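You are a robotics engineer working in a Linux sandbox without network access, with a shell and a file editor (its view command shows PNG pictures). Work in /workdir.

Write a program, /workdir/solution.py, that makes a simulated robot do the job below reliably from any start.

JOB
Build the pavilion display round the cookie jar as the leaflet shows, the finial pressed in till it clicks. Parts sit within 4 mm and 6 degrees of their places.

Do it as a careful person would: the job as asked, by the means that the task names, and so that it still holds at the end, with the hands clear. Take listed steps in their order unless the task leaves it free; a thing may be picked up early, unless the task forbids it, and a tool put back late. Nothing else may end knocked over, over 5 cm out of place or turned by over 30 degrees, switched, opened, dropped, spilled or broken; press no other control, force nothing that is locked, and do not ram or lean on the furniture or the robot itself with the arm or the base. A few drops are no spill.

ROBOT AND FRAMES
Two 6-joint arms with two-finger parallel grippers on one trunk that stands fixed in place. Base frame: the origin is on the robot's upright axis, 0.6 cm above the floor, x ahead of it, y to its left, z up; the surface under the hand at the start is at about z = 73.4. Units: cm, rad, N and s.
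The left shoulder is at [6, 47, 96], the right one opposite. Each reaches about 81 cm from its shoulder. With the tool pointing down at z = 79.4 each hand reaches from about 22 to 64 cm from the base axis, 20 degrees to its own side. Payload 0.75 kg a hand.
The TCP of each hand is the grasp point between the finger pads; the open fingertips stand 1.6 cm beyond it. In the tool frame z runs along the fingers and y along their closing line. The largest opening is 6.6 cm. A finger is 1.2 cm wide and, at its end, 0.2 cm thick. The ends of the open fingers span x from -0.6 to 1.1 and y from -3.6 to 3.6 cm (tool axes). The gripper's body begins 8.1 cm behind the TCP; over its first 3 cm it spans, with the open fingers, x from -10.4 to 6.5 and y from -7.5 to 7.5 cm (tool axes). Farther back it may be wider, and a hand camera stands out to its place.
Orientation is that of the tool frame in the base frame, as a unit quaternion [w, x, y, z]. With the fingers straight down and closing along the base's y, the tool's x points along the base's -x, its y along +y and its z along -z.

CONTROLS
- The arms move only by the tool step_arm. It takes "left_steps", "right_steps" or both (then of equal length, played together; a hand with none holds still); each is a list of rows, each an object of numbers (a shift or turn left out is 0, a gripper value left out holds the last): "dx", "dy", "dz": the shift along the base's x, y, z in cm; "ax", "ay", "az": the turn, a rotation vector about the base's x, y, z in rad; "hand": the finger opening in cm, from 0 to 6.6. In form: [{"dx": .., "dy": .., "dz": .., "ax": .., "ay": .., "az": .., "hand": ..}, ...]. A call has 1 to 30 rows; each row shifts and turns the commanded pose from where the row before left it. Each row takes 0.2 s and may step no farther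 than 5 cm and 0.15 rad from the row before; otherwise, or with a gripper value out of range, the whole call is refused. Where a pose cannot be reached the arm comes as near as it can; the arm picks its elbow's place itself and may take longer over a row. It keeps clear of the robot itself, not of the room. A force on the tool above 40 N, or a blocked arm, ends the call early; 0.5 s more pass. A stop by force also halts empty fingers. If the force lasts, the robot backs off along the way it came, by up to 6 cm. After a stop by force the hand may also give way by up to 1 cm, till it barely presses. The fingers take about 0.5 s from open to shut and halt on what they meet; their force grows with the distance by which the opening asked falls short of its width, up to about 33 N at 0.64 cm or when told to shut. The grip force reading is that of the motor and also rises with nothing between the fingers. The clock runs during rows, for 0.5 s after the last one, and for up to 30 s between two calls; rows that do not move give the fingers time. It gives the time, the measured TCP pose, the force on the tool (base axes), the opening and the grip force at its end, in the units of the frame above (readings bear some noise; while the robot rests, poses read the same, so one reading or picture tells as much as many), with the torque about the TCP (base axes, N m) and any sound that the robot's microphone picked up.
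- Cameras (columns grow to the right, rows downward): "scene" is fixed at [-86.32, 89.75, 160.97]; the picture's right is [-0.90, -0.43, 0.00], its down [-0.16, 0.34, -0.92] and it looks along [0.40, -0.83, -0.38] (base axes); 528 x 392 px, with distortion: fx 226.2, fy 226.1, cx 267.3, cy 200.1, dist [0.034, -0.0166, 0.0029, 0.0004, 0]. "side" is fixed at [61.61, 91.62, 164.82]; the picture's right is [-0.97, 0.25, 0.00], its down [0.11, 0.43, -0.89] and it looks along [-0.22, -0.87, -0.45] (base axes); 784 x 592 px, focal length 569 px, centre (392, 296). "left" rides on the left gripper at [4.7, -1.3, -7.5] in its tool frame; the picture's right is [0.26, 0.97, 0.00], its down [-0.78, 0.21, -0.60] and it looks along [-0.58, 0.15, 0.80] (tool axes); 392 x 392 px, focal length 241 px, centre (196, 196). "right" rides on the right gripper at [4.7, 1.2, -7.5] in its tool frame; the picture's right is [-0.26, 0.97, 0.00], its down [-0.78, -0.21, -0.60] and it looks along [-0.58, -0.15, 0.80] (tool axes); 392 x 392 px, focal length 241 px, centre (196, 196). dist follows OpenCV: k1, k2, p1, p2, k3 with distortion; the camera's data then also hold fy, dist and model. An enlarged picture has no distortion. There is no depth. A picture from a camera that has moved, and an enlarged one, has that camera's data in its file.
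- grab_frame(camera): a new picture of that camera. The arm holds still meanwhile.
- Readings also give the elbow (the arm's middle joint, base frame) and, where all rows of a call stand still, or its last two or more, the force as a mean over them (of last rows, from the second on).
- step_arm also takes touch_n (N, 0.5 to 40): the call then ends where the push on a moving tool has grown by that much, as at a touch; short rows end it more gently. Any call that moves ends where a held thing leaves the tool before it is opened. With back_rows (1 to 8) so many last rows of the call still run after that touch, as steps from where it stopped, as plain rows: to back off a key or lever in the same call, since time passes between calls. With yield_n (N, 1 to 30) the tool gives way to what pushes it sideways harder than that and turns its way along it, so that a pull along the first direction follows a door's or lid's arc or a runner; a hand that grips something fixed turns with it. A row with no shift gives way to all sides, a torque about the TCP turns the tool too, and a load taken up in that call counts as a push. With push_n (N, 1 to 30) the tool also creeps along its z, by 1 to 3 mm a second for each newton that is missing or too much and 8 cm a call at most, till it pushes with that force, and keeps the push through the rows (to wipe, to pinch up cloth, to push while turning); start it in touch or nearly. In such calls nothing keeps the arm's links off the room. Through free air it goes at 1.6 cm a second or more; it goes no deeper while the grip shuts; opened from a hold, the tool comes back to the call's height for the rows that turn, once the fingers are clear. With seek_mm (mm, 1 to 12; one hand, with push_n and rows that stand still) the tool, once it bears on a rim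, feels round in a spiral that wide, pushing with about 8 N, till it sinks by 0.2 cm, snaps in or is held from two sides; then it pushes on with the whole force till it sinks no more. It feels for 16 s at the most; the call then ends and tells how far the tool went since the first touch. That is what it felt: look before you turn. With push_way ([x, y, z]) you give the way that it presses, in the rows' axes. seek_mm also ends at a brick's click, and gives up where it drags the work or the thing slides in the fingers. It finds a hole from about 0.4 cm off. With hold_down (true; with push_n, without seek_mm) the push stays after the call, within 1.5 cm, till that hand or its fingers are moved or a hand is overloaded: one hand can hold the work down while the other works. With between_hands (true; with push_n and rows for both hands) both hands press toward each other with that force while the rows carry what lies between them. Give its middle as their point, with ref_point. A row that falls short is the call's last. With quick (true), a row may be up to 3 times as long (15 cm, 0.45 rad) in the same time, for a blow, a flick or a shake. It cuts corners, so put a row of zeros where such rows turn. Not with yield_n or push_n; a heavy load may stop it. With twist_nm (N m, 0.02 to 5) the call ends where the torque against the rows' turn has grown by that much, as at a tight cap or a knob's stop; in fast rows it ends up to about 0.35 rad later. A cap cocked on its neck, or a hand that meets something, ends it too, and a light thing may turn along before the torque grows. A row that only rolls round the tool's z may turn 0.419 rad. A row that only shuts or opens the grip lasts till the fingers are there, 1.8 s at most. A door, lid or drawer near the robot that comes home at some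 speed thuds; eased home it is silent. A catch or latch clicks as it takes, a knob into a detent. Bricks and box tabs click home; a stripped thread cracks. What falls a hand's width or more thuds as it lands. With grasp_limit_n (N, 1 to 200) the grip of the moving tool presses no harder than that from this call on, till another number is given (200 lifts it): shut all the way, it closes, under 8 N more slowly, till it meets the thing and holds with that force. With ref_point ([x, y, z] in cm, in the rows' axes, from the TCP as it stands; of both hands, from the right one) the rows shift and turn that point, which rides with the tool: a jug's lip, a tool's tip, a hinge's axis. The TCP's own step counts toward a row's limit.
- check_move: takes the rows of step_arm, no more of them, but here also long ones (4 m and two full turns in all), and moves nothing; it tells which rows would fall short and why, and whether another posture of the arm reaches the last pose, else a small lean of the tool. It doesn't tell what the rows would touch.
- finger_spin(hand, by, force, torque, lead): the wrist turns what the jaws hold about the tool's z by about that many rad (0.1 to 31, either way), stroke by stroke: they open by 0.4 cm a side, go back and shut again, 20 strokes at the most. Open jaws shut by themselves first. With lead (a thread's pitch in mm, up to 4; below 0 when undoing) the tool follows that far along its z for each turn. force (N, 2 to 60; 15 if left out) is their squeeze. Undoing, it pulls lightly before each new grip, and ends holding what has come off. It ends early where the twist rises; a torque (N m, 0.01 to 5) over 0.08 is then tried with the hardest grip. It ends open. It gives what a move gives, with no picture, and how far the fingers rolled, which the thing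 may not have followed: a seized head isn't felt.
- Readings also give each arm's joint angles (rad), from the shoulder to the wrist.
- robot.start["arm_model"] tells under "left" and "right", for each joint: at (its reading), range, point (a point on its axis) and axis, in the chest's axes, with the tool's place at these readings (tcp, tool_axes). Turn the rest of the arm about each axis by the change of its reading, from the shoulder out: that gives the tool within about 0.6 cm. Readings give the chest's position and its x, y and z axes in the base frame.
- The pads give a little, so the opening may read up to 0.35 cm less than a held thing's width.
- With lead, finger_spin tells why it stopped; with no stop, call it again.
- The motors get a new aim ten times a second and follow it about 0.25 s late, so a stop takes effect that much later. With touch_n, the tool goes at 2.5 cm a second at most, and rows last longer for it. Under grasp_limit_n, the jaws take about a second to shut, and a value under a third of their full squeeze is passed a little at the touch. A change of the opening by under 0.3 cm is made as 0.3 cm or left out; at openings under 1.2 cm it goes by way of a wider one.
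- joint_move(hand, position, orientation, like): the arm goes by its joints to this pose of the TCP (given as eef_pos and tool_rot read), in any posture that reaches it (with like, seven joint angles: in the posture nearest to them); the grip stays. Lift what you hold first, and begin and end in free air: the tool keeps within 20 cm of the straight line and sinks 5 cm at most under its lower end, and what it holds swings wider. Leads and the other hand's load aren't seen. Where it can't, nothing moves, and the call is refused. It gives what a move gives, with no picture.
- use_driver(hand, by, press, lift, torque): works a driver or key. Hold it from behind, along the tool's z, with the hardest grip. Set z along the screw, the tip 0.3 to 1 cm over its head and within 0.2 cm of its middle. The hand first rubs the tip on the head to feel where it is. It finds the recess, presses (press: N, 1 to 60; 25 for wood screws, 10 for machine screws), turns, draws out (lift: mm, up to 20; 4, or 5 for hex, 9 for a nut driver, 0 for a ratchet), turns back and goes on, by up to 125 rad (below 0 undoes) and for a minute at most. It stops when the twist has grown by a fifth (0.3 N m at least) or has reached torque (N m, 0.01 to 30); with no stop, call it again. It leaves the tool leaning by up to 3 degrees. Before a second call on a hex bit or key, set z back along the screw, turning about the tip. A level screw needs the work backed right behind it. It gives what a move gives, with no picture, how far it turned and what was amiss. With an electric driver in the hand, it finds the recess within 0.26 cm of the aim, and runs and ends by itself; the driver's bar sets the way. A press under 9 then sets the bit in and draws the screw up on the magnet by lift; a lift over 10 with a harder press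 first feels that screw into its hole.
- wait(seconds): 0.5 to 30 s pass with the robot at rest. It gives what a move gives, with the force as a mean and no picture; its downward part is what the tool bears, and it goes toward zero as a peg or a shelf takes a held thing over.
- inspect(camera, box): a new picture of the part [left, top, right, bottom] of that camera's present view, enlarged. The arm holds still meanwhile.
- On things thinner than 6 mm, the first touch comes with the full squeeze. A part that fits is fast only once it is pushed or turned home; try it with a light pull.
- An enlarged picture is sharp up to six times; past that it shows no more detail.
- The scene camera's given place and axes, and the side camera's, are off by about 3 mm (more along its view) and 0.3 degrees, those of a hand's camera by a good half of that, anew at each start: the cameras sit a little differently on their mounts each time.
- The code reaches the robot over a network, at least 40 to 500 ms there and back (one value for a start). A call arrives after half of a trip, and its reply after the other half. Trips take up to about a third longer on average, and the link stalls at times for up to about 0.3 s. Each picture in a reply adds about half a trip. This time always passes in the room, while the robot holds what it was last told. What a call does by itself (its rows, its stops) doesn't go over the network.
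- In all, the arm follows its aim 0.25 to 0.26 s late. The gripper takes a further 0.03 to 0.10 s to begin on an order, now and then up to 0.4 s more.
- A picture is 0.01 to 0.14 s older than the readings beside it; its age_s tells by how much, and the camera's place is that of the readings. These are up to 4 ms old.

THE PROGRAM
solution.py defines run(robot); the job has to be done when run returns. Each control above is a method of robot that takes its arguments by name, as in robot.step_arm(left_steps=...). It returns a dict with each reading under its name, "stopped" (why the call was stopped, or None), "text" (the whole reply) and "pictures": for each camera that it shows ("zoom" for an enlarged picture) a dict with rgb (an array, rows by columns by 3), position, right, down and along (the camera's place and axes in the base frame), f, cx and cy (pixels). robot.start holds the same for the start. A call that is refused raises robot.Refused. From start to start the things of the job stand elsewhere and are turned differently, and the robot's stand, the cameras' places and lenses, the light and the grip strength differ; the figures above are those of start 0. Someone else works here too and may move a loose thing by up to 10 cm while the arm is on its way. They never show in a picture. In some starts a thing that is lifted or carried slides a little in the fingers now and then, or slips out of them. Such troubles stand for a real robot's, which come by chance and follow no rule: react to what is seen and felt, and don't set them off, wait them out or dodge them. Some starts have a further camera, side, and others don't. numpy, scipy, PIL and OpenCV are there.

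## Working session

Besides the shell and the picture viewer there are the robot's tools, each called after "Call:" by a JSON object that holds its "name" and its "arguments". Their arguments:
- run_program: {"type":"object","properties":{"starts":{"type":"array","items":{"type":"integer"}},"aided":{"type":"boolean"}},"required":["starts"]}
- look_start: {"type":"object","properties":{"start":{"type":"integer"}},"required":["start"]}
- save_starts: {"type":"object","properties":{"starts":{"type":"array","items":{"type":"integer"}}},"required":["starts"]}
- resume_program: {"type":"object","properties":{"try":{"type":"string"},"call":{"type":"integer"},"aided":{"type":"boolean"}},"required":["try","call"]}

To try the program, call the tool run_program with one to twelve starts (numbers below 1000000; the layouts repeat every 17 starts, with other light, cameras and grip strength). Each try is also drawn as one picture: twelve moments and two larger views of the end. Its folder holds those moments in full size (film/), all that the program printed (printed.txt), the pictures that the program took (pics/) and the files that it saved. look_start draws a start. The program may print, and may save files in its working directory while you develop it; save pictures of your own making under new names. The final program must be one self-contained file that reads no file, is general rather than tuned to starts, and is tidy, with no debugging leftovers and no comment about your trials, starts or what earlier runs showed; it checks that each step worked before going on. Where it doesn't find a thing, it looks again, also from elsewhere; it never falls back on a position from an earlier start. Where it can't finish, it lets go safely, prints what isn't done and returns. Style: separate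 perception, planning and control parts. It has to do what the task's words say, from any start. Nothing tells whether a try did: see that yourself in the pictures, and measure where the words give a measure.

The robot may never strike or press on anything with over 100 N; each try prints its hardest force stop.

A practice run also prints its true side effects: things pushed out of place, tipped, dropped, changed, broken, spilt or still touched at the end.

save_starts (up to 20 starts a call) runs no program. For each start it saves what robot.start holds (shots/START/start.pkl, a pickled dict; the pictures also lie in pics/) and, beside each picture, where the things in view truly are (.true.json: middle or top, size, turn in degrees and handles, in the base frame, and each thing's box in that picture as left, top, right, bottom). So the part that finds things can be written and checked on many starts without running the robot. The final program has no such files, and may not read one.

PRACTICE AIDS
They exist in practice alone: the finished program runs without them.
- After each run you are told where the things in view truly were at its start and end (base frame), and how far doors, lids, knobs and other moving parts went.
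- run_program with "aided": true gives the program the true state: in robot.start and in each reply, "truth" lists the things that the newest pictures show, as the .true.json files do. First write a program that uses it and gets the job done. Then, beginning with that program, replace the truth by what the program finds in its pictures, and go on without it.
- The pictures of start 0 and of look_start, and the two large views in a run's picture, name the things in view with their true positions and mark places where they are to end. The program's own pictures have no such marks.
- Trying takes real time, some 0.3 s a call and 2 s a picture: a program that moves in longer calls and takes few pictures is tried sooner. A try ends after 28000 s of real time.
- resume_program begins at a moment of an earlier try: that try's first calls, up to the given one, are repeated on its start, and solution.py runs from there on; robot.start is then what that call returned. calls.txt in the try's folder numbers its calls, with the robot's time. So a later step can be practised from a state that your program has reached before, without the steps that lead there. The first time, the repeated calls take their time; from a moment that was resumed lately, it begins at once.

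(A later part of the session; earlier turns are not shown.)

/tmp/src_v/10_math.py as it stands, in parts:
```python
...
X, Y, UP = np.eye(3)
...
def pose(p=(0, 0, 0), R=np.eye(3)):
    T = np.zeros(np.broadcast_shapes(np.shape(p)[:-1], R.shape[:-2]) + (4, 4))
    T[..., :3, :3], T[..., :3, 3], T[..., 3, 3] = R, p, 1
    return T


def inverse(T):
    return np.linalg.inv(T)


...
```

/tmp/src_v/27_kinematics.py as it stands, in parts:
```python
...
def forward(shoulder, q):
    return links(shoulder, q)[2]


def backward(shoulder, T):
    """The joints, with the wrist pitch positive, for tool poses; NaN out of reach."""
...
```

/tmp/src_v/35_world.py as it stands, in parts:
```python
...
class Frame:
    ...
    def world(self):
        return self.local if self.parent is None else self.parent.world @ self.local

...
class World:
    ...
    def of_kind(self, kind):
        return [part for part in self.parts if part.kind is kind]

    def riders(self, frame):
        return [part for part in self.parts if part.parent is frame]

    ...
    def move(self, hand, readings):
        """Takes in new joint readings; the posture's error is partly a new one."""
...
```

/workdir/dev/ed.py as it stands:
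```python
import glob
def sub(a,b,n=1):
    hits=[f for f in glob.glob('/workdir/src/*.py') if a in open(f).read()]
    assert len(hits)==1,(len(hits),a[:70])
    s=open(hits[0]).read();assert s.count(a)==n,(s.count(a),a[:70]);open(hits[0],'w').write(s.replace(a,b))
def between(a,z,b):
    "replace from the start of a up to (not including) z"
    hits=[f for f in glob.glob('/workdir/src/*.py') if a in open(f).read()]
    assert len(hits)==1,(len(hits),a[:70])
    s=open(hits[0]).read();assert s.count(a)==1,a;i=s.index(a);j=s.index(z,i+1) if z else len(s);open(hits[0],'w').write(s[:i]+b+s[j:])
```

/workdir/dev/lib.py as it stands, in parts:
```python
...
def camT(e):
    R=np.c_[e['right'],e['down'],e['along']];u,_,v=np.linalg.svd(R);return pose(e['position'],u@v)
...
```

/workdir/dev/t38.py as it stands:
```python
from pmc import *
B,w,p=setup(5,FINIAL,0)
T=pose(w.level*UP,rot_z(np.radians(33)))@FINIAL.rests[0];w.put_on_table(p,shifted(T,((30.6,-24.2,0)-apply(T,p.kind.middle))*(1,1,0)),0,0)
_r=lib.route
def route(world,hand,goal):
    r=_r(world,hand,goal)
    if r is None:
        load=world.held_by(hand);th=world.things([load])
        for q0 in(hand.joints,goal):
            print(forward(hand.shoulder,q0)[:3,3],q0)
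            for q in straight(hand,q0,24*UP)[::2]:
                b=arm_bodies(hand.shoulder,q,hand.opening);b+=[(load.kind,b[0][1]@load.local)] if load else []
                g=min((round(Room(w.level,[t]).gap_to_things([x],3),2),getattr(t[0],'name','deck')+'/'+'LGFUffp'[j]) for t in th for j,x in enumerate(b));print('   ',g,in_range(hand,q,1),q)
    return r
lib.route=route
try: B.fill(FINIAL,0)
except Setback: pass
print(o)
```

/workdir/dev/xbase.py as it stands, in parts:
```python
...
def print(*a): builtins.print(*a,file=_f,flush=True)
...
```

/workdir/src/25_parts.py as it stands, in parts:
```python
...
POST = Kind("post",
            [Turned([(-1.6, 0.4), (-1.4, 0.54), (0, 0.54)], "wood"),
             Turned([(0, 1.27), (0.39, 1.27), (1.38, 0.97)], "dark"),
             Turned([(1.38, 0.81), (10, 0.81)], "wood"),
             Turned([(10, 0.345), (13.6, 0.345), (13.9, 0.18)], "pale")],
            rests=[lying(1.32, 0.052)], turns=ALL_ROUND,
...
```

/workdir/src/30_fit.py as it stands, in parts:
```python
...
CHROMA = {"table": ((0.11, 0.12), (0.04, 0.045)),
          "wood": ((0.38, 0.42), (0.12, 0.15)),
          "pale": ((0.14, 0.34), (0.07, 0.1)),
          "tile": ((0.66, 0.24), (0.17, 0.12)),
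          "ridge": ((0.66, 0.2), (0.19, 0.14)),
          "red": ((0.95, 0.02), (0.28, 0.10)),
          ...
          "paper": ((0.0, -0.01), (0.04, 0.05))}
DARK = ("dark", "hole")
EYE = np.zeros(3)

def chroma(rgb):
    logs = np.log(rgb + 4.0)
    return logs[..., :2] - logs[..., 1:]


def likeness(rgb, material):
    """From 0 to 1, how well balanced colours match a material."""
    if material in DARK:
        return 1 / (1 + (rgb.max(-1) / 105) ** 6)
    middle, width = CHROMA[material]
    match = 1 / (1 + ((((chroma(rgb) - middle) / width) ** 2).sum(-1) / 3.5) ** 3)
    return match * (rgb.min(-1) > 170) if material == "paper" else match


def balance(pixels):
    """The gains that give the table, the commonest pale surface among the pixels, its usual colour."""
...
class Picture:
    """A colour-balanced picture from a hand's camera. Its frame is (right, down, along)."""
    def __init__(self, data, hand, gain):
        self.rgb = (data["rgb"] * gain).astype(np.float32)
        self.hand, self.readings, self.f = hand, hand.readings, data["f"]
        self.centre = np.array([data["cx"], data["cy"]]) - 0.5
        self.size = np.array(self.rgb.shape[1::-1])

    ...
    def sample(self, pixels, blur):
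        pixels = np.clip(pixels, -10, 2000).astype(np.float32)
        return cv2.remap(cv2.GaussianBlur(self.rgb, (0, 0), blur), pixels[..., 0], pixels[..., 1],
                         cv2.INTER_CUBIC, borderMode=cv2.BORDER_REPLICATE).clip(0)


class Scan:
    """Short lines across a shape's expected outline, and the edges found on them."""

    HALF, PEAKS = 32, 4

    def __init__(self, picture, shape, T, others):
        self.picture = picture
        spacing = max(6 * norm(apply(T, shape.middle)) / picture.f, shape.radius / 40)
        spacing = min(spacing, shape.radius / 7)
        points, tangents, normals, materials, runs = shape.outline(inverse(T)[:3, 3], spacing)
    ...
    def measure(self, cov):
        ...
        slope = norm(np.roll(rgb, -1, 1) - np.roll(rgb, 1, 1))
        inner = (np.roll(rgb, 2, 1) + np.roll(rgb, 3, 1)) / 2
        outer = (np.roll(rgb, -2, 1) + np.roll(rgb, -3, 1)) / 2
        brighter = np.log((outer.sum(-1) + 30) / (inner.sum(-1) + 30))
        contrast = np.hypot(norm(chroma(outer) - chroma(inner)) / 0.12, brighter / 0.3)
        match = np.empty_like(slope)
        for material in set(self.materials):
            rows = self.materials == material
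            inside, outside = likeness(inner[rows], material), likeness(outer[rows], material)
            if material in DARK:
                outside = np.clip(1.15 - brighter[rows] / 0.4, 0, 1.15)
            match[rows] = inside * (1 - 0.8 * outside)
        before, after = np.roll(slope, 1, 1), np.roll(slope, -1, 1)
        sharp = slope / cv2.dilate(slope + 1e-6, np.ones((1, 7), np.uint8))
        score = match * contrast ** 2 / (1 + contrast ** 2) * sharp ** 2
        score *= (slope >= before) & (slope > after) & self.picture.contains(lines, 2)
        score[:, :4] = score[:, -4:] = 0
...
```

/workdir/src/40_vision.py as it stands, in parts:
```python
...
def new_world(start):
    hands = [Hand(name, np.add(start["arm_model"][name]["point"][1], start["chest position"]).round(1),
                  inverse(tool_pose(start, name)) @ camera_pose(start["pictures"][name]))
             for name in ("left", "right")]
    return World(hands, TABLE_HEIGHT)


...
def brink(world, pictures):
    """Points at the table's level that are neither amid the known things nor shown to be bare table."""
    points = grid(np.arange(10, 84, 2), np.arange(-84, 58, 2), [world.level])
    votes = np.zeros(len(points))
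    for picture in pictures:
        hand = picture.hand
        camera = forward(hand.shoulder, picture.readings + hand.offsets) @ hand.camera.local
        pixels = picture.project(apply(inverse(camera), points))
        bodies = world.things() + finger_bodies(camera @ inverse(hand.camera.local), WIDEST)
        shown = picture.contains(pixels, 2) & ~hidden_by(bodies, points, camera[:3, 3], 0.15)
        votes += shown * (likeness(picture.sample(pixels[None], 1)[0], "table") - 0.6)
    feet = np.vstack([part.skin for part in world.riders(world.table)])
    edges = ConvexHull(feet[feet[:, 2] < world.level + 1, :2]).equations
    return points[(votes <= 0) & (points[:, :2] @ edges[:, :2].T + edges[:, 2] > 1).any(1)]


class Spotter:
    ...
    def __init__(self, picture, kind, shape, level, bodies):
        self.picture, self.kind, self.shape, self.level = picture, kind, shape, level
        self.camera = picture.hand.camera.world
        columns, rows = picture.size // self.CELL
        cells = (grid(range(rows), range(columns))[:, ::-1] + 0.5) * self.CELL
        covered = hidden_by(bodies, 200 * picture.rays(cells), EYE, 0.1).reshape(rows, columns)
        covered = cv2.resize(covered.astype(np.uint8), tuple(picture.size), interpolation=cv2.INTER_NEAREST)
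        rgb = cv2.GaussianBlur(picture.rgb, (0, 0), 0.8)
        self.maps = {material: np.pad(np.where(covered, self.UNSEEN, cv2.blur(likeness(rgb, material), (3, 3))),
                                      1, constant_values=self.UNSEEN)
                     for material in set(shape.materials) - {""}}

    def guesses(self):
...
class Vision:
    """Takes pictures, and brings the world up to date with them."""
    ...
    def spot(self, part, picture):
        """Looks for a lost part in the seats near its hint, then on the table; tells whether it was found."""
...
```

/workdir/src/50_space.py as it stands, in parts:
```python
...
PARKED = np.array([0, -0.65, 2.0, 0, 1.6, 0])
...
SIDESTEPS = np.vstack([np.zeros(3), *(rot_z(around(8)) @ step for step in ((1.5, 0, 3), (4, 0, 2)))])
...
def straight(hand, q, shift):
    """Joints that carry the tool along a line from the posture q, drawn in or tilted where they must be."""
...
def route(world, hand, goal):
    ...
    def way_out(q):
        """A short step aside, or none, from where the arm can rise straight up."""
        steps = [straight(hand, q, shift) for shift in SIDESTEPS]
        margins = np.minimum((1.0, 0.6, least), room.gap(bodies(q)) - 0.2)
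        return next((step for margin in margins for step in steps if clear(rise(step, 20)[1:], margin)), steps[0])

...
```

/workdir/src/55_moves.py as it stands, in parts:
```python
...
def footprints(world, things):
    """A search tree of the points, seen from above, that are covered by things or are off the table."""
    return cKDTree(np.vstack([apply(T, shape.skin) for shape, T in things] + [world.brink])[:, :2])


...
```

```bash
cd /workdir/dev; cat > /tmp/e.py <<'E'
from ed import *
sub('''        """A short step aside, or none, from where the arm can rise straight up."""
        steps = [straight(hand, q, shift) for shift in SIDESTEPS]
''','''        """A short step aside or back along the tool, or none, from where the arm can rise straight up."""
        steps = [straight(hand, q, shift) for shift in (*SIDESTEPS, -4 * forward(hand.shoulder, q)[:3, 2])]
''')
sub('''def likeness(rgb, material):
    """From 0 to 1, how well balanced colours match a material."""
    if material in DARK:
        return 1 / (1 + (rgb.max(-1) / 105) ** 6)
    middle, width = CHROMA[material]
    match = 1 / (1 + ((((chroma(rgb) - middle) / width) ** 2).sum(-1) / 3.5) ** 3)
    return match * (rgb.min(-1) > 170) if material == "paper" else match


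''','')
sub('''DARK = ("dark", "hole")
''','''DARK, LIGHT = ("dark", "hole"), ("table", "pale")
''')
sub('''        self.rgb = (data["rgb"] * gain).astype(np.float32)
''','''        self.rgb, self.ceiling = (data["rgb"] * gain).astype(np.float32), 249 * gain
''')
sub('''                         cv2.INTER_CUBIC, borderMode=cv2.BORDER_REPLICATE).clip(0)
''','''                         cv2.INTER_CUBIC, borderMode=cv2.BORDER_REPLICATE).clip(0)

    def likeness(self, rgb, material):
        """From 0 to 1, how well colours match a material. A light one's red and green may be overexposed."""
        if material in DARK:
            return 1 / (1 + (rgb.max(-1) / 105) ** 6)
        middle, width = CHROMA[material]
        off, overexposed = (chroma(rgb) - middle) / width, (rgb > self.ceiling) & (material in LIGHT)
        off[(off < 0) & overexposed[..., :2] & ~overexposed[..., 2:]] = 0
        match = 1 / (1 + ((off ** 2).sum(-1) / 3.5) ** 3)
        return match * (rgb.min(-1) > 170) if material == "paper" else match
''')
sub("inside, outside = likeness(inner[rows], material), likeness(outer[rows], material)","inside, outside = (self.picture.likeness(side[rows], material) for side in (inner, outer))")
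sub("(likeness(picture.sample(","(picture.likeness(picture.sample(")
sub('''        self.maps = {material: np.pad(np.where(covered, self.UNSEEN, cv2.blur(likeness(rgb, material), (3, 3))),
                                      1, constant_values=self.UNSEEN)
                     for material in set(shape.materials) - {""}}
''','''        maps = {material: cv2.blur(picture.likeness(rgb, material), (3, 3)) for material in set(shape.materials) - {""}}
        self.maps = {material: np.pad(np.where(covered, self.UNSEEN, match), 1, constant_values=self.UNSEEN)
                     for material, match in maps.items()}
''')
sub('''    """A search tree of the points, seen from above, that are covered by things or are off the table."""
    return cKDTree(''','''    """A search tree of the points, seen from above, that are off the table, under things, or where a lost one was."""
    things = things + [(part.kind, part.world) for part in world.riders(None) if part.hint is not None]
    return cKDTree(''')
E
PYTHONPATH=. python /tmp/e.py; grep -n 'likeness' ../src/* | cut -c1-140; python t38.py | tail -3
cat > t39.py <<'E'
from lib import *
D='/workdir/runs/029_start517687/pics/'
rd=lambda n:cv2.imread(D+n+'.png')[...,::-1]
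G={h:balance(np.vstack([rd(f'{n:03d}_{h}')[::4,::4].reshape(-1,3) for n in ns])) for h,ns in dict(left=(46,50,54,58,62,66),right=(10,21,24,27,31,35)).items()}
st=pickle.load(open('../shots/3/start.pkl','rb'))
def load(n,h):
    w=new_world(st);w.table.local=pose(74.9*UP);d=json.load(open(D+n+'.json'));hand=w.hands[h=='right']
    for x in w.hands: w.move(x,PARKED)
    w.move(hand,backward(hand.shoulder,camT(d)@inverse(hand.camera.local)));d['rgb']=rd(n)
    V=Vision(None,w);pic=Picture(d,hand,G[h]);V.zoom=lambda *a:pic
    for p in w.of_kind(POST): p.parent=None
    return w,V,pic
if __name__=='__main__':
  for n in('404','406','408','410','412','414','416','418','429','431','559','567','574'):
    w,V,pic=load(n+'_left','left');F=[];o=Vision._best_fit
    V._best_fit=lambda *a:(F.append(o(V,*a)),F[-1])[1]
    print(n,V.spot(w.holder,pic),*[f'{f.support:.2f}/{f.sought}/h{f.holes:.0f}' for f in F],end=' | ')
E
SRC=/workdir/old/src_027 python t39.py; echo; python t39.py
```

```text
../src/30_fit.py:58:    def likeness(self, rgb, material):
../src/30_fit.py:109:            inside, outside = (self.picture.likeness(side[rows], material) for side in (inner, outer))
../src/40_vision.py:44:        votes += shown * (picture.likeness(picture.sample(pixels[None], 1)[0], "table") - 0.6)
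../src/40_vision.py:63:        maps = {material: cv2.blur(picture.likeness(rgb, material), (3, 3)) for material in set(shape.materials) - {"
    (3, 'cookie jar/F') True [ 0.034 -0.09   1.967 -0.227  1.654 -0.516]
    (3, 'cookie jar/F') True [ 0.034 -0.114  1.896 -0.23   1.747 -0.538]
['fi:r11(0.5>0.5)*', '<THE RIGHT ARM HAS NO CLEAR WAY>', '<THE FINIAL COULD NOT BE SET DOWN WHERE IT SHOULD GO>']
404 False | 406 False | 408 False | 410 False | 412 False | 414 False | 416 False | 418 False | 429 False | 431 False | 559 False | 567 False | 574 False | 
404 True 0.88/64/h9 0.88/64/h9 | 406 True 0.97/59/h10 0.97/59/h10 | 408 True 0.88/64/h10 0.88/64/h10 | 410 True 0.86/59/h10 0.86/59/h10 | 412 True 0.92/54/h6 0.92/54/h6 | 414 True 0.95/56/h10 0.95/56/h10 | 416 True 1.00/60/h10 1.00/60/h10 | 418 True 0.11/62/h0 0.80/56/h6 0.80/56/h6 | 429 False 0.42/32/h5 | 431 False 0.32/62/h0 | 559 True 0.85/54/h4 0.85/54/h4 | 567 False 0.91/33/h0 0.91/33/h0 | 574 False 0.76/32/h0 0.76/32/h0 | 
```

```bash
cd /workdir; ls; ls src dev; wc -l src/*; grep -n "SIDESTEPS" -r src
```

```text
dev
old
pics
runs
shots
solution.py
src
start0
dev:
G.json
brinks.pkl
build.py
cal.py
cal2.py
calf.py
e1.py
ed.py
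kin.py
kin2.py
layouts.py
lib.py
log.py
mc.sh
mkrs.py
mont.py
o1.txt
pall.sh
pf.py
pf.sh
plot.py
pmc.py
pshapes.py
psim.py
ptip.py
reg.py
res.py
res_finial.pkl
res_holder.pkl
res_jar.pkl
res_long beam.pkl
res_plinth.pkl
res_short beam.pkl
res_steep roof.pkl
res_wide roof.pkl
rp.py
rs.py
s1.py
s2.py
seg.sh
skim.sh
stands.py
sv.py
sv2.py
sv3.py
syn.py
t1.py
t10.py
t11.py
t12.py
t13.py
t14.py
t15.py
t16.py
t17.py
t18.py
t19.py
t2.py
t20.py
t21.py
t22.py
t23.py
t24.py
t3.py
t30.py
t31.py
t32.py
t33.py
t34.py
t35.py
t36.py
t37.py
t38.py
t39.py
t4.py
t5.py
t6.py
t7.py
t8.py
t9.py
unused.py
var.sh
x1.py
x2.py
x3.py
x4.py
x5.py
xbase.py
y1.py
y2.py

src:
10_math.py
20_solids.py
25_parts.py
27_kinematics.py
30_fit.py
35_world.py
40_vision.py
50_space.py
55_moves.py
57_seats.py
60_control.py
65_handling.py
70_job.py
   132 src/10_math.py
   220 src/20_solids.py
   153 src/25_parts.py
    54 src/27_kinematics.py
   208 src/30_fit.py
   207 src/35_world.py
   267 src/40_vision.py
   134 src/50_space.py
   321 src/55_moves.py
   120 src/57_seats.py
   164 src/60_control.py
   308 src/65_handling.py
   123 src/70_job.py
  2411 total
src/50_space.py:10:SIDESTEPS = np.vstack([np.zeros(3), *(rot_z(around(8)) @ step for step in ((1.5, 0, 3), (4, 0, 2)))])
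src/50_space.py:91:        steps = [straight(hand, q, shift) for shift in (*SIDESTEPS, -4 * forward(hand.shoulder, q)[:3, 2])]
```

```bash
cd /workdir; cat src/55_moves.py src/57_seats.py
```

```text
# =============================================================================
# Planning: which hand takes which part how, and where it puts it
# =============================================================================

# grasp: the tool in the part's frame. width: of the part there. place: where the part goes, in the
# frame of base. cost: of this move and of all that must follow it.
Move = namedtuple("Move", "cost hand part grasp width opening base place")
# The shut fingertips bear on a part and draw it along by shift. tools: the tool's poses, in the part's frame.
Stroke = namedtuple("Stroke", "hand part tools shift")
# opening: how much wider than a part the fingers open. rising: the least gap as the arm rises straight
# up from the part; below zero it has to step aside first.
Leeway = namedtuple("Leeway", "opening rising")

ROOMY, CRAMPED = Leeway(2.2, 0.65), [Leeway(opening, -1.7) for opening in (2.2, 3.0, 1.2)]
RELAY_COST, HOVER = 3.0, 3.0


def standoff(kind):
    """How far back along the tool the fingers are well clear of a part."""
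    return 9.5 if kind is POST else 5.0


def grasps(kind, T, grips=None):
    """Poses of the tool in the frame of a part that lies at T, with their widths, costs and roughness.

    Round a low part the tool may also be canted a little, to keep the gripper's body off what stands beside it.
    """
    up, found = T[2, :3], []
    floor = (kind.corners @ up).min() + 0.27
    for rank, grip in enumerate(grips or kind.grips):
        cants = (0, -0.15, 0.15) if grip.point @ up < floor + 1 and not grip.rough else (0,)
        for line, lean, cant in itertools.product(grip.lines, 0.15 * np.arange(-9, 10), cants):
            if abs(line @ up) < 0.4 and abs(lean) <= grip.lean:
                y = rot(cant * np.cross(line, up)) @ line
                z = rot(y * lean) @ unit((up @ y) * y - up)
                tip = grip.point + grip.depth * z
                tip -= z * beyond(floor + 0.5 * abs(np.sin(lean)) + 2 * abs(cant), tip @ up) / np.cos(lean)
                found.append((pose(tip, np.c_[np.cross(y, z), y, z]) @ pose(-FINGERTIP), grip.width,
                              0.8 * (rank > 0) + 12 * abs(cant), grip.rough or cant != 0))
    return [np.array(column) for column in zip(*found)]


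def tool_costs(hand, tools):
    lean = angle_between(tools[..., :3, 2], -UP)
    return np.where(lean < 1.65, strain(hand, backward(hand.shoulder, tools)) + 1.2 * lean ** 2, np.inf)


def whim_costs(whim, count):
    """Costs by which a whim above zero varies the choice of grasp, for when the usual one has failed."""
    return min(whim, 3) * np.random.default_rng(whim).random(count)


def crowding(room, hand, kind, place, grasp, width, leeway=ROOMY):
    """The cost of the gripper's nearness to things while it is round a part at a place, and as it leaves."""
    tool, opening = place @ grasp, min(width + leeway.opening, WIDEST)
    q = backward(hand.shoulder, np.array([tool, withdrawn(tool, 2.5), withdrawn(tool, standoff(kind)),
                                          shifted(tool, (kind.lead + HOVER) * UP)]))
    if np.isinf(strain(hand, q)).any():
        return np.inf
    rising = straight(hand, q[2], 12 * UP)[::3]
    at, near, *away = (arm_bodies(hand.shoulder, joints, opening) for joints in [*q[:2], *rising])
    if Room(room.level, [(kind, place)]).gap(at) < 0.15:
        return np.inf
    gap = room.gap_to_things(at + near, 1.2)
    gap = room.gap_to_things(sum(away, []), gap + 0.4) if gap > 0.25 else -np.inf
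    return 3 * (1.6 - gap) ** 2 if gap > leeway.rising else np.inf


def present(world, part):
    """The scene round a part, each thing as (shape, pose), as it is now."""
    return world.things([part])


def foreseen(world, part):
    """The scene round a part as it will be when the leaflet comes to that part."""
    earlier = list(itertools.takewhile(lambda kind: kind is not part.kind, STEPS))
    built = [(kind, world.plinth.world @ seat) for kind in earlier for seat in STEPS[kind]]
    return built + world.things([part] + [other for other in world.parts if other.kind in earlier])


def footprints(world, things):
    """A search tree of the points, seen from above, that are off the table, under things, or where a lost one was."""
    things = things + [(part.kind, part.world) for part in world.riders(None) if part.hint is not None]
    return cKDTree(np.vstack([apply(T, shape.skin) for shape, T in things] + [world.brink])[:, :2])


def free_places(world, part, things):
    """Poses on the table, among the things, where a part could lie as it lies now; and their costs."""
    kind = part.kind
    lying_now = kind.resting(part.world, world.level)
    lying_now = shifted(lying_now, -apply(lying_now, kind.middle) * (1, 1, 0))
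    taken, tries = footprints(world, things), grid(np.arange(24, 66, 3), np.arange(-66, 40, 3), [0], around(16))
    tries = tries[taken.query(tries[:, :2])[0] > 2.5]
    places = pose(tries[:, :3], rot_z(tries[:, 3])) @ lying_now
    outline = (places[:, None] @ pose(np.vstack([some(kind.corners, 16), some(kind.skin, 16)])))[..., :2, 3]
    space = taken.query(outline, distance_upper_bound=4)[0].min(1)
    return places[space > 1.8], 0.4 * beyond(4, space[space > 1.8])


class Journey:
    """The cheapest way to bring a part to one of some goals, setting it down up to twice on the way.

    Its table holds a cost for each scene, hand, place and grasp. Places that look alike share a station.
    The last leg is made in the last scene, the others in the first.
    Crowding is slow to work out, so it is added only for entries that the cheapest way uses.
    """

    START, GOAL = 0, 1

    def __init__(self, world, part, base, goals, scenes, whim=0, leeway=ROOMY):
        self.world, self.part, self.leeway, kind = world, part, leeway, part.kind
        scenes = [scene(world, part) for scene in scenes]
        self.rooms = [Room(world.level, things) for things in scenes]
        self.grasps, self.widths, extra, rough = grasps(kind, part.world)
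        extra = extra + whim_costs(whim, len(extra))
        alike = kind.turns[part.world[2, :3] @ kind.turns[:, :3, :3] @ part.world[2, :3] > 0.98]
        stations = [(None, part.world @ alike, 0), (base, goals, 0)]
        stations += [(rack, rack.world @ seat @ kind.turns, 1)
                     for rack, seat in world.empty_seats(kind) if rack is world.holder]
        if part.parent is world.table:
            stations += [(world.table, [T], cost) for T, cost in zip(*free_places(world, part, sum(scenes, [])))]
        self.bases, places, costs = zip(*stations)
        self.places = np.concatenate(places)
        self.station = np.repeat(np.arange(len(places)), [len(p) for p in places])
        table = np.array([tool_costs(hand, self.places[:, None] @ self.grasps) for hand in world.hands])
        table += np.array(costs)[self.station, None] + np.where(self.station == self.GOAL, 1.5, 0.5)[:, None] * extra
        table[:, np.outer([isinstance(self.bases[station], Part) for station in self.station], rough)] = np.inf
        self.table = np.array([table] * len(scenes), np.float32)

    def first_move(self):
        checked = set()
        for _ in range(4000):
            cost, entries = self._cheapest()
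            if np.isinf(cost):
                break
            if checked.issuperset(entries):
                return self._move(cost, *entries[:2])
            for scene, hand, place, grasp in set(entries) - checked:
                self.table[scene, hand, place, grasp] += crowding(
                    self.rooms[scene], self.world.hands[hand], self.part.kind,
                    self.places[place], self.grasps[grasp], self.widths[grasp], self.leeway)
            checked.update(entries)
        return None

    def _cheapest(self):
        """The least cost, and the table's entries for each picking up and setting down."""
        firsts = np.flatnonzero(np.diff(self.station, prepend=-1))
        onward, legs, costs = np.where(self.station == self.GOAL, 0, np.inf).astype(np.float32), [], []
        for scene in (len(self.rooms) - 1, 0, 0):
            setting = self.table[scene] + onward[:, None]
            picking = self.table[scene] + setting.min(1, keepdims=True)
            least = np.minimum.reduceat(picking.min((0, 2)), firsts)
            onward = np.where(self.station > self.GOAL, RELAY_COST + least[self.station], np.inf)
            legs.append((scene, picking, setting))
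            costs.append(least[self.START])
        station, entries = self.START, []
        for scene, picking, setting in legs[np.argmin(costs)::-1]:
            here = picking[:, self.station == station]
            hand, place, grasp = np.unravel_index(np.argmin(here), here.shape)
            end = np.argmin(setting[hand, :, grasp])
            entries += [(scene, hand, firsts[station] + place, grasp), (scene, hand, end, grasp)]
            station = self.station[end]
        return min(costs), entries

    def _move(self, cost, picking, setting):
        (_, hand, start, grasp), end = picking, setting[2]
        turn, base = inverse(self.part.world) @ self.places[start], self.bases[self.station[end]]
        return Move(cost, self.world.hands[hand], self.part, turn @ self.grasps[grasp], self.widths[grasp],
                    min(self.widths[grasp] + self.leeway.opening, WIDEST),
                    base, inverse(base.world) @ self.places[end] @ inverse(turn))


def move_toward(world, part, seat, whim, scenes, leeway=ROOMY):
    """The first move of the best way to bring a part to a seat on the plinth, or None."""
    goals = world.plinth.world @ seat @ part.kind.turns
    return Journey(world, part, world.plinth, goals, scenes, whim, leeway).first_move()


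def allot(world, kind, whim, scene, leeway=ROOMY):
    """Pairs the loose parts of a kind with its empty seats, the farthest first: (part, seat, first move or None)."""
    parts, seats = loose(world, kind), [seat for seat in far_first(world, STEPS[kind]) if not filled(world, seat)]
    moves = [[move_toward(world, part, seat, whim, [scene], leeway) for part in parts] for seat in seats]
    costs = np.reshape([[move.cost if move else 50 for move in row] for row in moves], (len(seats), len(parts)))
    urgency = 0.3 ** np.arange(len(seats))[:, None]
    return [(parts[j], seats[i], moves[i][j]) for i, j in zip(*linear_sum_assignment(urgency * costs))]


def next_action(world, kind, whim):
    """A move or a stroke toward seating a part of this kind, or None. A cramped move is the last resort."""
    pairs = allot(world, kind, whim, present)
    return (first(move for _, _, move in pairs) or first(fetching_stroke(world, part) for part, _, _ in pairs)
            or first(move for leeway in CRAMPED for _, _, move in allot(world, kind, whim, present, leeway)))


def staging_action(world, whim):
    """A move or a stroke for a part that the pavilion would shut off from the hands; or None."""
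    for kind in list(STEPS)[2:]:
        for part, seat, late in allot(world, kind, whim, foreseen):
            early = move_toward(world, part, seat, whim, [present, foreseen])
            if early and early.base is world.table and (late is None or early.cost < late.cost - 1.5):
                return early
            stroke = None if early or late else fetching_stroke(world, part)
            if stroke:
                return stroke
    return None


def pressing_move(world, part, whim):
    """A move that brings the fingers astride the seated finial, with a level edge to bear on it; or None."""
    held = (ALL_ROUND[:, None] @ grasps(part.kind, part.world, [STRADDLE])[0]).reshape(-1, 4, 4)
    tools, room = part.world @ held, Room(world.level, present(world, part))
    slope = angle_between(-tools[:, None, 2, :3], FINGER_EDGES).min(1)
    extra = np.where(slope < 0.25, 10 * slope ** 2, np.inf) + whim_costs(whim, len(held))
    moves = [Move(cost, hand, part, grasp, STRADDLE.width, STRADDLE.width + ROOMY.opening, part.parent, part.seat)
             for hand in world.hands for cost, grasp in zip(tool_costs(hand, tools) + extra, held)]
    best = cheapest([move.cost for move in moves],
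                    lambda k: crowding(room, moves[k].hand, part.kind, part.world, moves[k].grasp, STRADDLE.width), 100)
    return None if best is None else moves[best]


def best_stroke(world, part, options):
    """The best stroke among options, each (hand, where the fingertips bear, shift, cost); or None."""
    strokes, costs, progress = [], [], np.linspace(0, 1, 8)
    for hand, tip, shift, cost in options:
        for lean, righting, askew in grid((0.3, 0.5, 0.7, 0.8, 0.9), (0, 0.2), (-0.5, -0.25, 0, 0.25, 0.5)):
            turns = rot_z(heading(tip - hand.shoulder) + askew) @ rot_y(np.pi - lean + righting * progress)
            tools = pose(tip + np.outer(progress, shift), turns) @ pose(-FINGERTIP - 0.5 * X)
            strokes.append(Stroke(hand, part, inverse(part.world) @ tools, shift))
            costs.append(cost + tool_costs(hand, tools).max() + righting + abs(askew))
    room = Room(world.level, world.things([part]))

    def surcharge(k):
        shoulder = strokes[k].hand.shoulder
        gap = min(room.gap(arm_bodies(shoulder, q, 0)) for q in backward(shoulder, part.world @ strokes[k].tools))
        return 3 * beyond(1, gap) if gap > 0.4 else np.inf

    best = cheapest(costs, surcharge, 150)
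    return None if best is None else strokes[best]


def pushed(part, point, shift):
    """The poses that a part slides through as one of its points is pushed along the table."""
    poses, step = [part.world], shift / 8
    for _ in range(8):
        lever = poses[-1][:3, :3] @ point
        turn = np.cross(lever, step) * UP / (part.kind.radius ** 2 / 4 + lever @ lever)
        poses.append(twisted(poses[-1], np.r_[step - np.cross(turn, lever), turn]))
    return poses[1:]


def fetching_stroke(world, part):
    """A stroke on a beam's side that leaves it where a hand takes it more easily; or None."""
    if part.kind not in BEAMS:
        return None
    others, held, options = footprints(world, present(world, part)), grasps(part.kind, part.world)[0], []

    def remoteness(T):
        return min(min(tool_costs(hand, T @ held).min(), 5) + 0.3 * beyond(norm((T[:3, 3] - hand.shoulder)[:2]), 55)
                   for hand in world.hands)

    def space(T):
        return others.query(apply(T, some(part.kind.skin, 60))[:, :2])[0]

    for share, side, slant, length in grid((-0.7, 0, 0.7), (-1, 1), (-0.4, 0, 0.4), (3, 5, 8)):
        point, normal = share * part.kind.high[0] * X, side * np.cross(UP, part.world[:3, 0])
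        shift = length * rot_z(slant) @ normal
        way = pushed(part, point, shift)
        if min(space(T).min() for T in way) > min(0.8, space(part.world).min() - 0.1):
            cost = 2 * remoteness(way[-1]) + 2 * beyond(4, space(way[-1])).mean()
            options += [(hand, apply(part.world, point) - 1.4 * normal + 0.5 * UP, shift, cost) for hand in world.hands]
    return best_stroke(world, part, options)


def site_costs(world, sites):
    """For poses of the plinth, the cost of reaching the most awkward of its seats."""
    worst = np.zeros(len(sites))
    for kind, seats in STEPS.items():
        held, _, extra, rough = grasps(kind, kind.rests[0] if kind is FINIAL else pose())
        held, extra = held[~rough], extra[~rough]
        for seat in seats:
            tools = sites[:, None, None] @ seat @ kind.turns[:, None] @ held
            tools = np.array([tools, shifted(tools, (kind.lead + HOVER) * UP)])
            costs = [tool_costs(hand, tools).max(0) + extra for hand in world.hands]
            worst = np.maximum(worst, np.min(costs, (0, 2, 3)))
    return worst


def better_site(world):
    """A shift that brings the plinth's seats within easy reach, and the things in its way."""
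    plinth, easy, bearable = world.plinth, 1.3, 4.0
    if site_costs(world, plinth.world[None])[0] < bearable:
        return np.zeros(3), []
    shifts = grid(np.arange(-18, 1, 2), np.arange(-18, 19, 2), [0])
    costs = 2 * beyond(site_costs(world, shifted(plinth.world, shifts)), easy) + 0.12 * norm(shifts)

    def in_the_way(shift):
        swept = sweep(plinth, shift)
        return [part for part in world.riders(world.table) if part is not plinth and swept.gap(part.skin, 1) < 0.8]

    best = cheapest(costs, lambda k: sum(2 if part.kind.grips else np.inf for part in in_the_way(shifts[k])), 200)
    return (np.zeros(3), []) if best is None or not shifts[best].any() else (shifts[best], in_the_way(shifts[best]))


def sweep(part, shift):
    corners = apply(part.world, part.kind.corners)
    return Shape([Solid(np.vstack([corners, corners + shift]))], spacing=3)


def plinth_stroke(world, shift):
    """A stroke from within the plinth's recess."""
    tip = apply(world.plinth.world, 2.2 * UP) + 0.8 * unit(shift)
    return best_stroke(world, world.plinth, [(hand, tip, shift, 0) for hand in world.hands])


def clearing_move(world, part, shift):
    """A move that takes a part out of the way of the plinth's shift."""
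    swept, (places, _) = sweep(world.plinth, shift), free_places(world, part, world.things([part]))
    goals = [T for T in places if swept.gap(apply(T, some(part.kind.skin, 60)), 6) > 5]
    return Journey(world, part, world.table, np.array(goals), [present]).first_move() if goals else None


# =============================================================================
# Planning: how parts sit in their seats, and where to look from
# =============================================================================


def far_first(world, seats):
    places = (world.plinth.world @ seats)[:, :3, 3]
    return seats[np.argsort(-np.min([norm(places - hand.shoulder) for hand in world.hands], 0))]


def seated(world, part):
    return part.parent is world.plinth and part.seat is not None


def loose(world, kind):
    return [part for part in world.of_kind(kind) if part.known and not seated(world, part)]


def filled(world, seat):
    return any(seated(world, part) and norm((part.seat - seat)[:3, 3]) < 0.5 for part in world.parts)


def bearers(world, move):
    kind = BEARERS.get(move.part.kind)
    return [part for part in world.riders(move.base) if seated(world, part) and part.kind is kind]


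def destination(world, move):
    """Where a move's part goes, given how far the parts that take it are off their own seats."""
    T, under = move.base.world @ move.place, bearers(world, move)
    if not under:
        return T
    mates = apply(T, move.part.kind.mates)
    takers = [min(under, key=lambda part: norm(part.middle - mate)) for mate in mates]
    offs = np.array([apply(part.world @ inverse(move.base.world @ part.seat), mate) - mate
                     for part, mate in zip(takers, mates)])
    arms = mates - mates.mean(0)
    return twisted(T, np.r_[offs.mean(0), np.cross(arms, offs).sum(0) * UP / max((arms ** 2).sum(), 1)])


def misfit(world, move):
    """How far each mate of a move's part is from its place."""
    return apply(move.part.world, move.part.kind.mates) - apply(destination(world, move), move.part.kind.mates)


def fits(world, move):
    """Whether a move's part lies at its destination."""
    T = destination(world, move)
    off = twist_to(T, move.part.kind.nearest_copy(move.part.world, T))
    return norm(off[:2]) < 0.7 and abs(off[2]) < 0.35 and norm(off[3:]) < max(0.08, 0.3 / move.part.kind.radius)


def holding(world, move, height):
    """The pose of the tool that holds a move's part at a height over its destination."""
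    return shifted(destination(world, move), height * UP) @ inverse(move.part.local)


def entry_depth(world, move):
    return 0 if move.base is world.table else move.part.kind.lead


def hover_heights(world, move):
    """Heights over its seat at which a part clears all on the base, and the seat alone."""
    kind = move.part.kind
    above_all = world.shape_of(move.base).high[2] + 1 - apply(move.place, kind.corners)[:, 2].min()
    heights = np.arange(kind.lead + HOVER, max(above_all, kind.lead + HOVER) + 0.5)
    reachable = in_range(move.hand, move.hand.posture(np.array([holding(world, move, h) for h in heights])))
    return max(heights[reachable], default=heights[0]), heights[0]


def scene_of(world, move):
    """Points round a move's part, its destination and what takes it there."""
    kind, T = move.part.kind, destination(world, move)
    near = np.vstack([part.skin for part in bearers(world, move) or [move.base]])
    near = near[cKDTree(apply(T, kind.mates)).query(near)[0] < 7]
    return np.vstack([apply(move.part.world, kind.corners), apply(T, kind.corners), near])


def watching_postures(world, move):
    """Yields postures for the free arm from which it sees a move's part go in, the best first."""
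    hand, kind, T = move.hand, move.part.kind, destination(world, move)
    tool = T @ inverse(move.part.local)
    postures = hand.posture(np.array([tool, hand.tool.world, withdrawn(tool, standoff(kind))]))
    busy = [body for q in postures if np.isfinite(q).all() for body in arm_bodies(hand.shoulder, q, move.opening)]
    mouths = np.repeat(kind.mates + kind.lead * UP, 12 // len(kind.mates), 0)
    points = apply(T, np.vstack([some(kind.skin, 24), mouths]))

    def dislike(headings):
        """Aslant to the closing line is best. Seen along its length, a long beam's distance is hard to judge."""
        broadside = np.abs(np.cos(headings - heading(tool[:3, 1])))
        return 3 * (broadside - 0.75) ** 2 + 2.5 * (broadside < 0.55) * (kind is LONG_BEAM)

    for distance, elevation in ((28, 0.35), (36, 0.55), (45, 0.75)):
        posture = viewpoint(world, world.other(hand), points, distance, elevation, 4, busy,
                            [move.part, *bearers(world, move)], dislike)
        if posture is not None:
            yield posture


# Stretches of the table that each hand looks over: a spot, and how steeply the camera looks down on it.
BEATS = {"right": [((42, -30), 1.35), ((42, -58), 1.35), ((86, -52), 0.75), ((84, -28), 0.75),
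                   ((62, -40), 1.35), ((62, -14), 1.35), ((38, -5), 1.35)],
         "left": [((45, -15), 1.0), ((40, 5), 1.35), ((62, 8), 1.35), ((62, 28), 1.35), ((38, 28), 1.35)]}


def lookout(world, hand, spot, elevation=1.35):
    """A posture, above all that may stand on the table, from which a hand's camera sees a spot on it; or None."""
    busy = arm_bodies(world.other(hand).shoulder, PARKED, WIDEST)
    return viewpoint(world, hand, np.r_[spot[:2], world.level + 1][None], 45, elevation, TALLEST, busy)


def search_spots(world, part):
    """Spots on the table at which to look for a lost thing, the likeliest first, each with the nearer hand."""
    spots = grid(np.arange(-72, 40, 22), (28, 50, 72), [0])[:, [1, 0, 2]]
    if part.hint is not None:
        hint = part.hint * (1, 1, 0)
        spots = [hint, *(hint + 12 * rot_z(around(4)) @ X), *spots[np.argsort(norm(spots - hint))]]
    return [(min(world.hands, key=lambda hand: norm(spot - hand.shoulder)), spot) for spot in spots]
```

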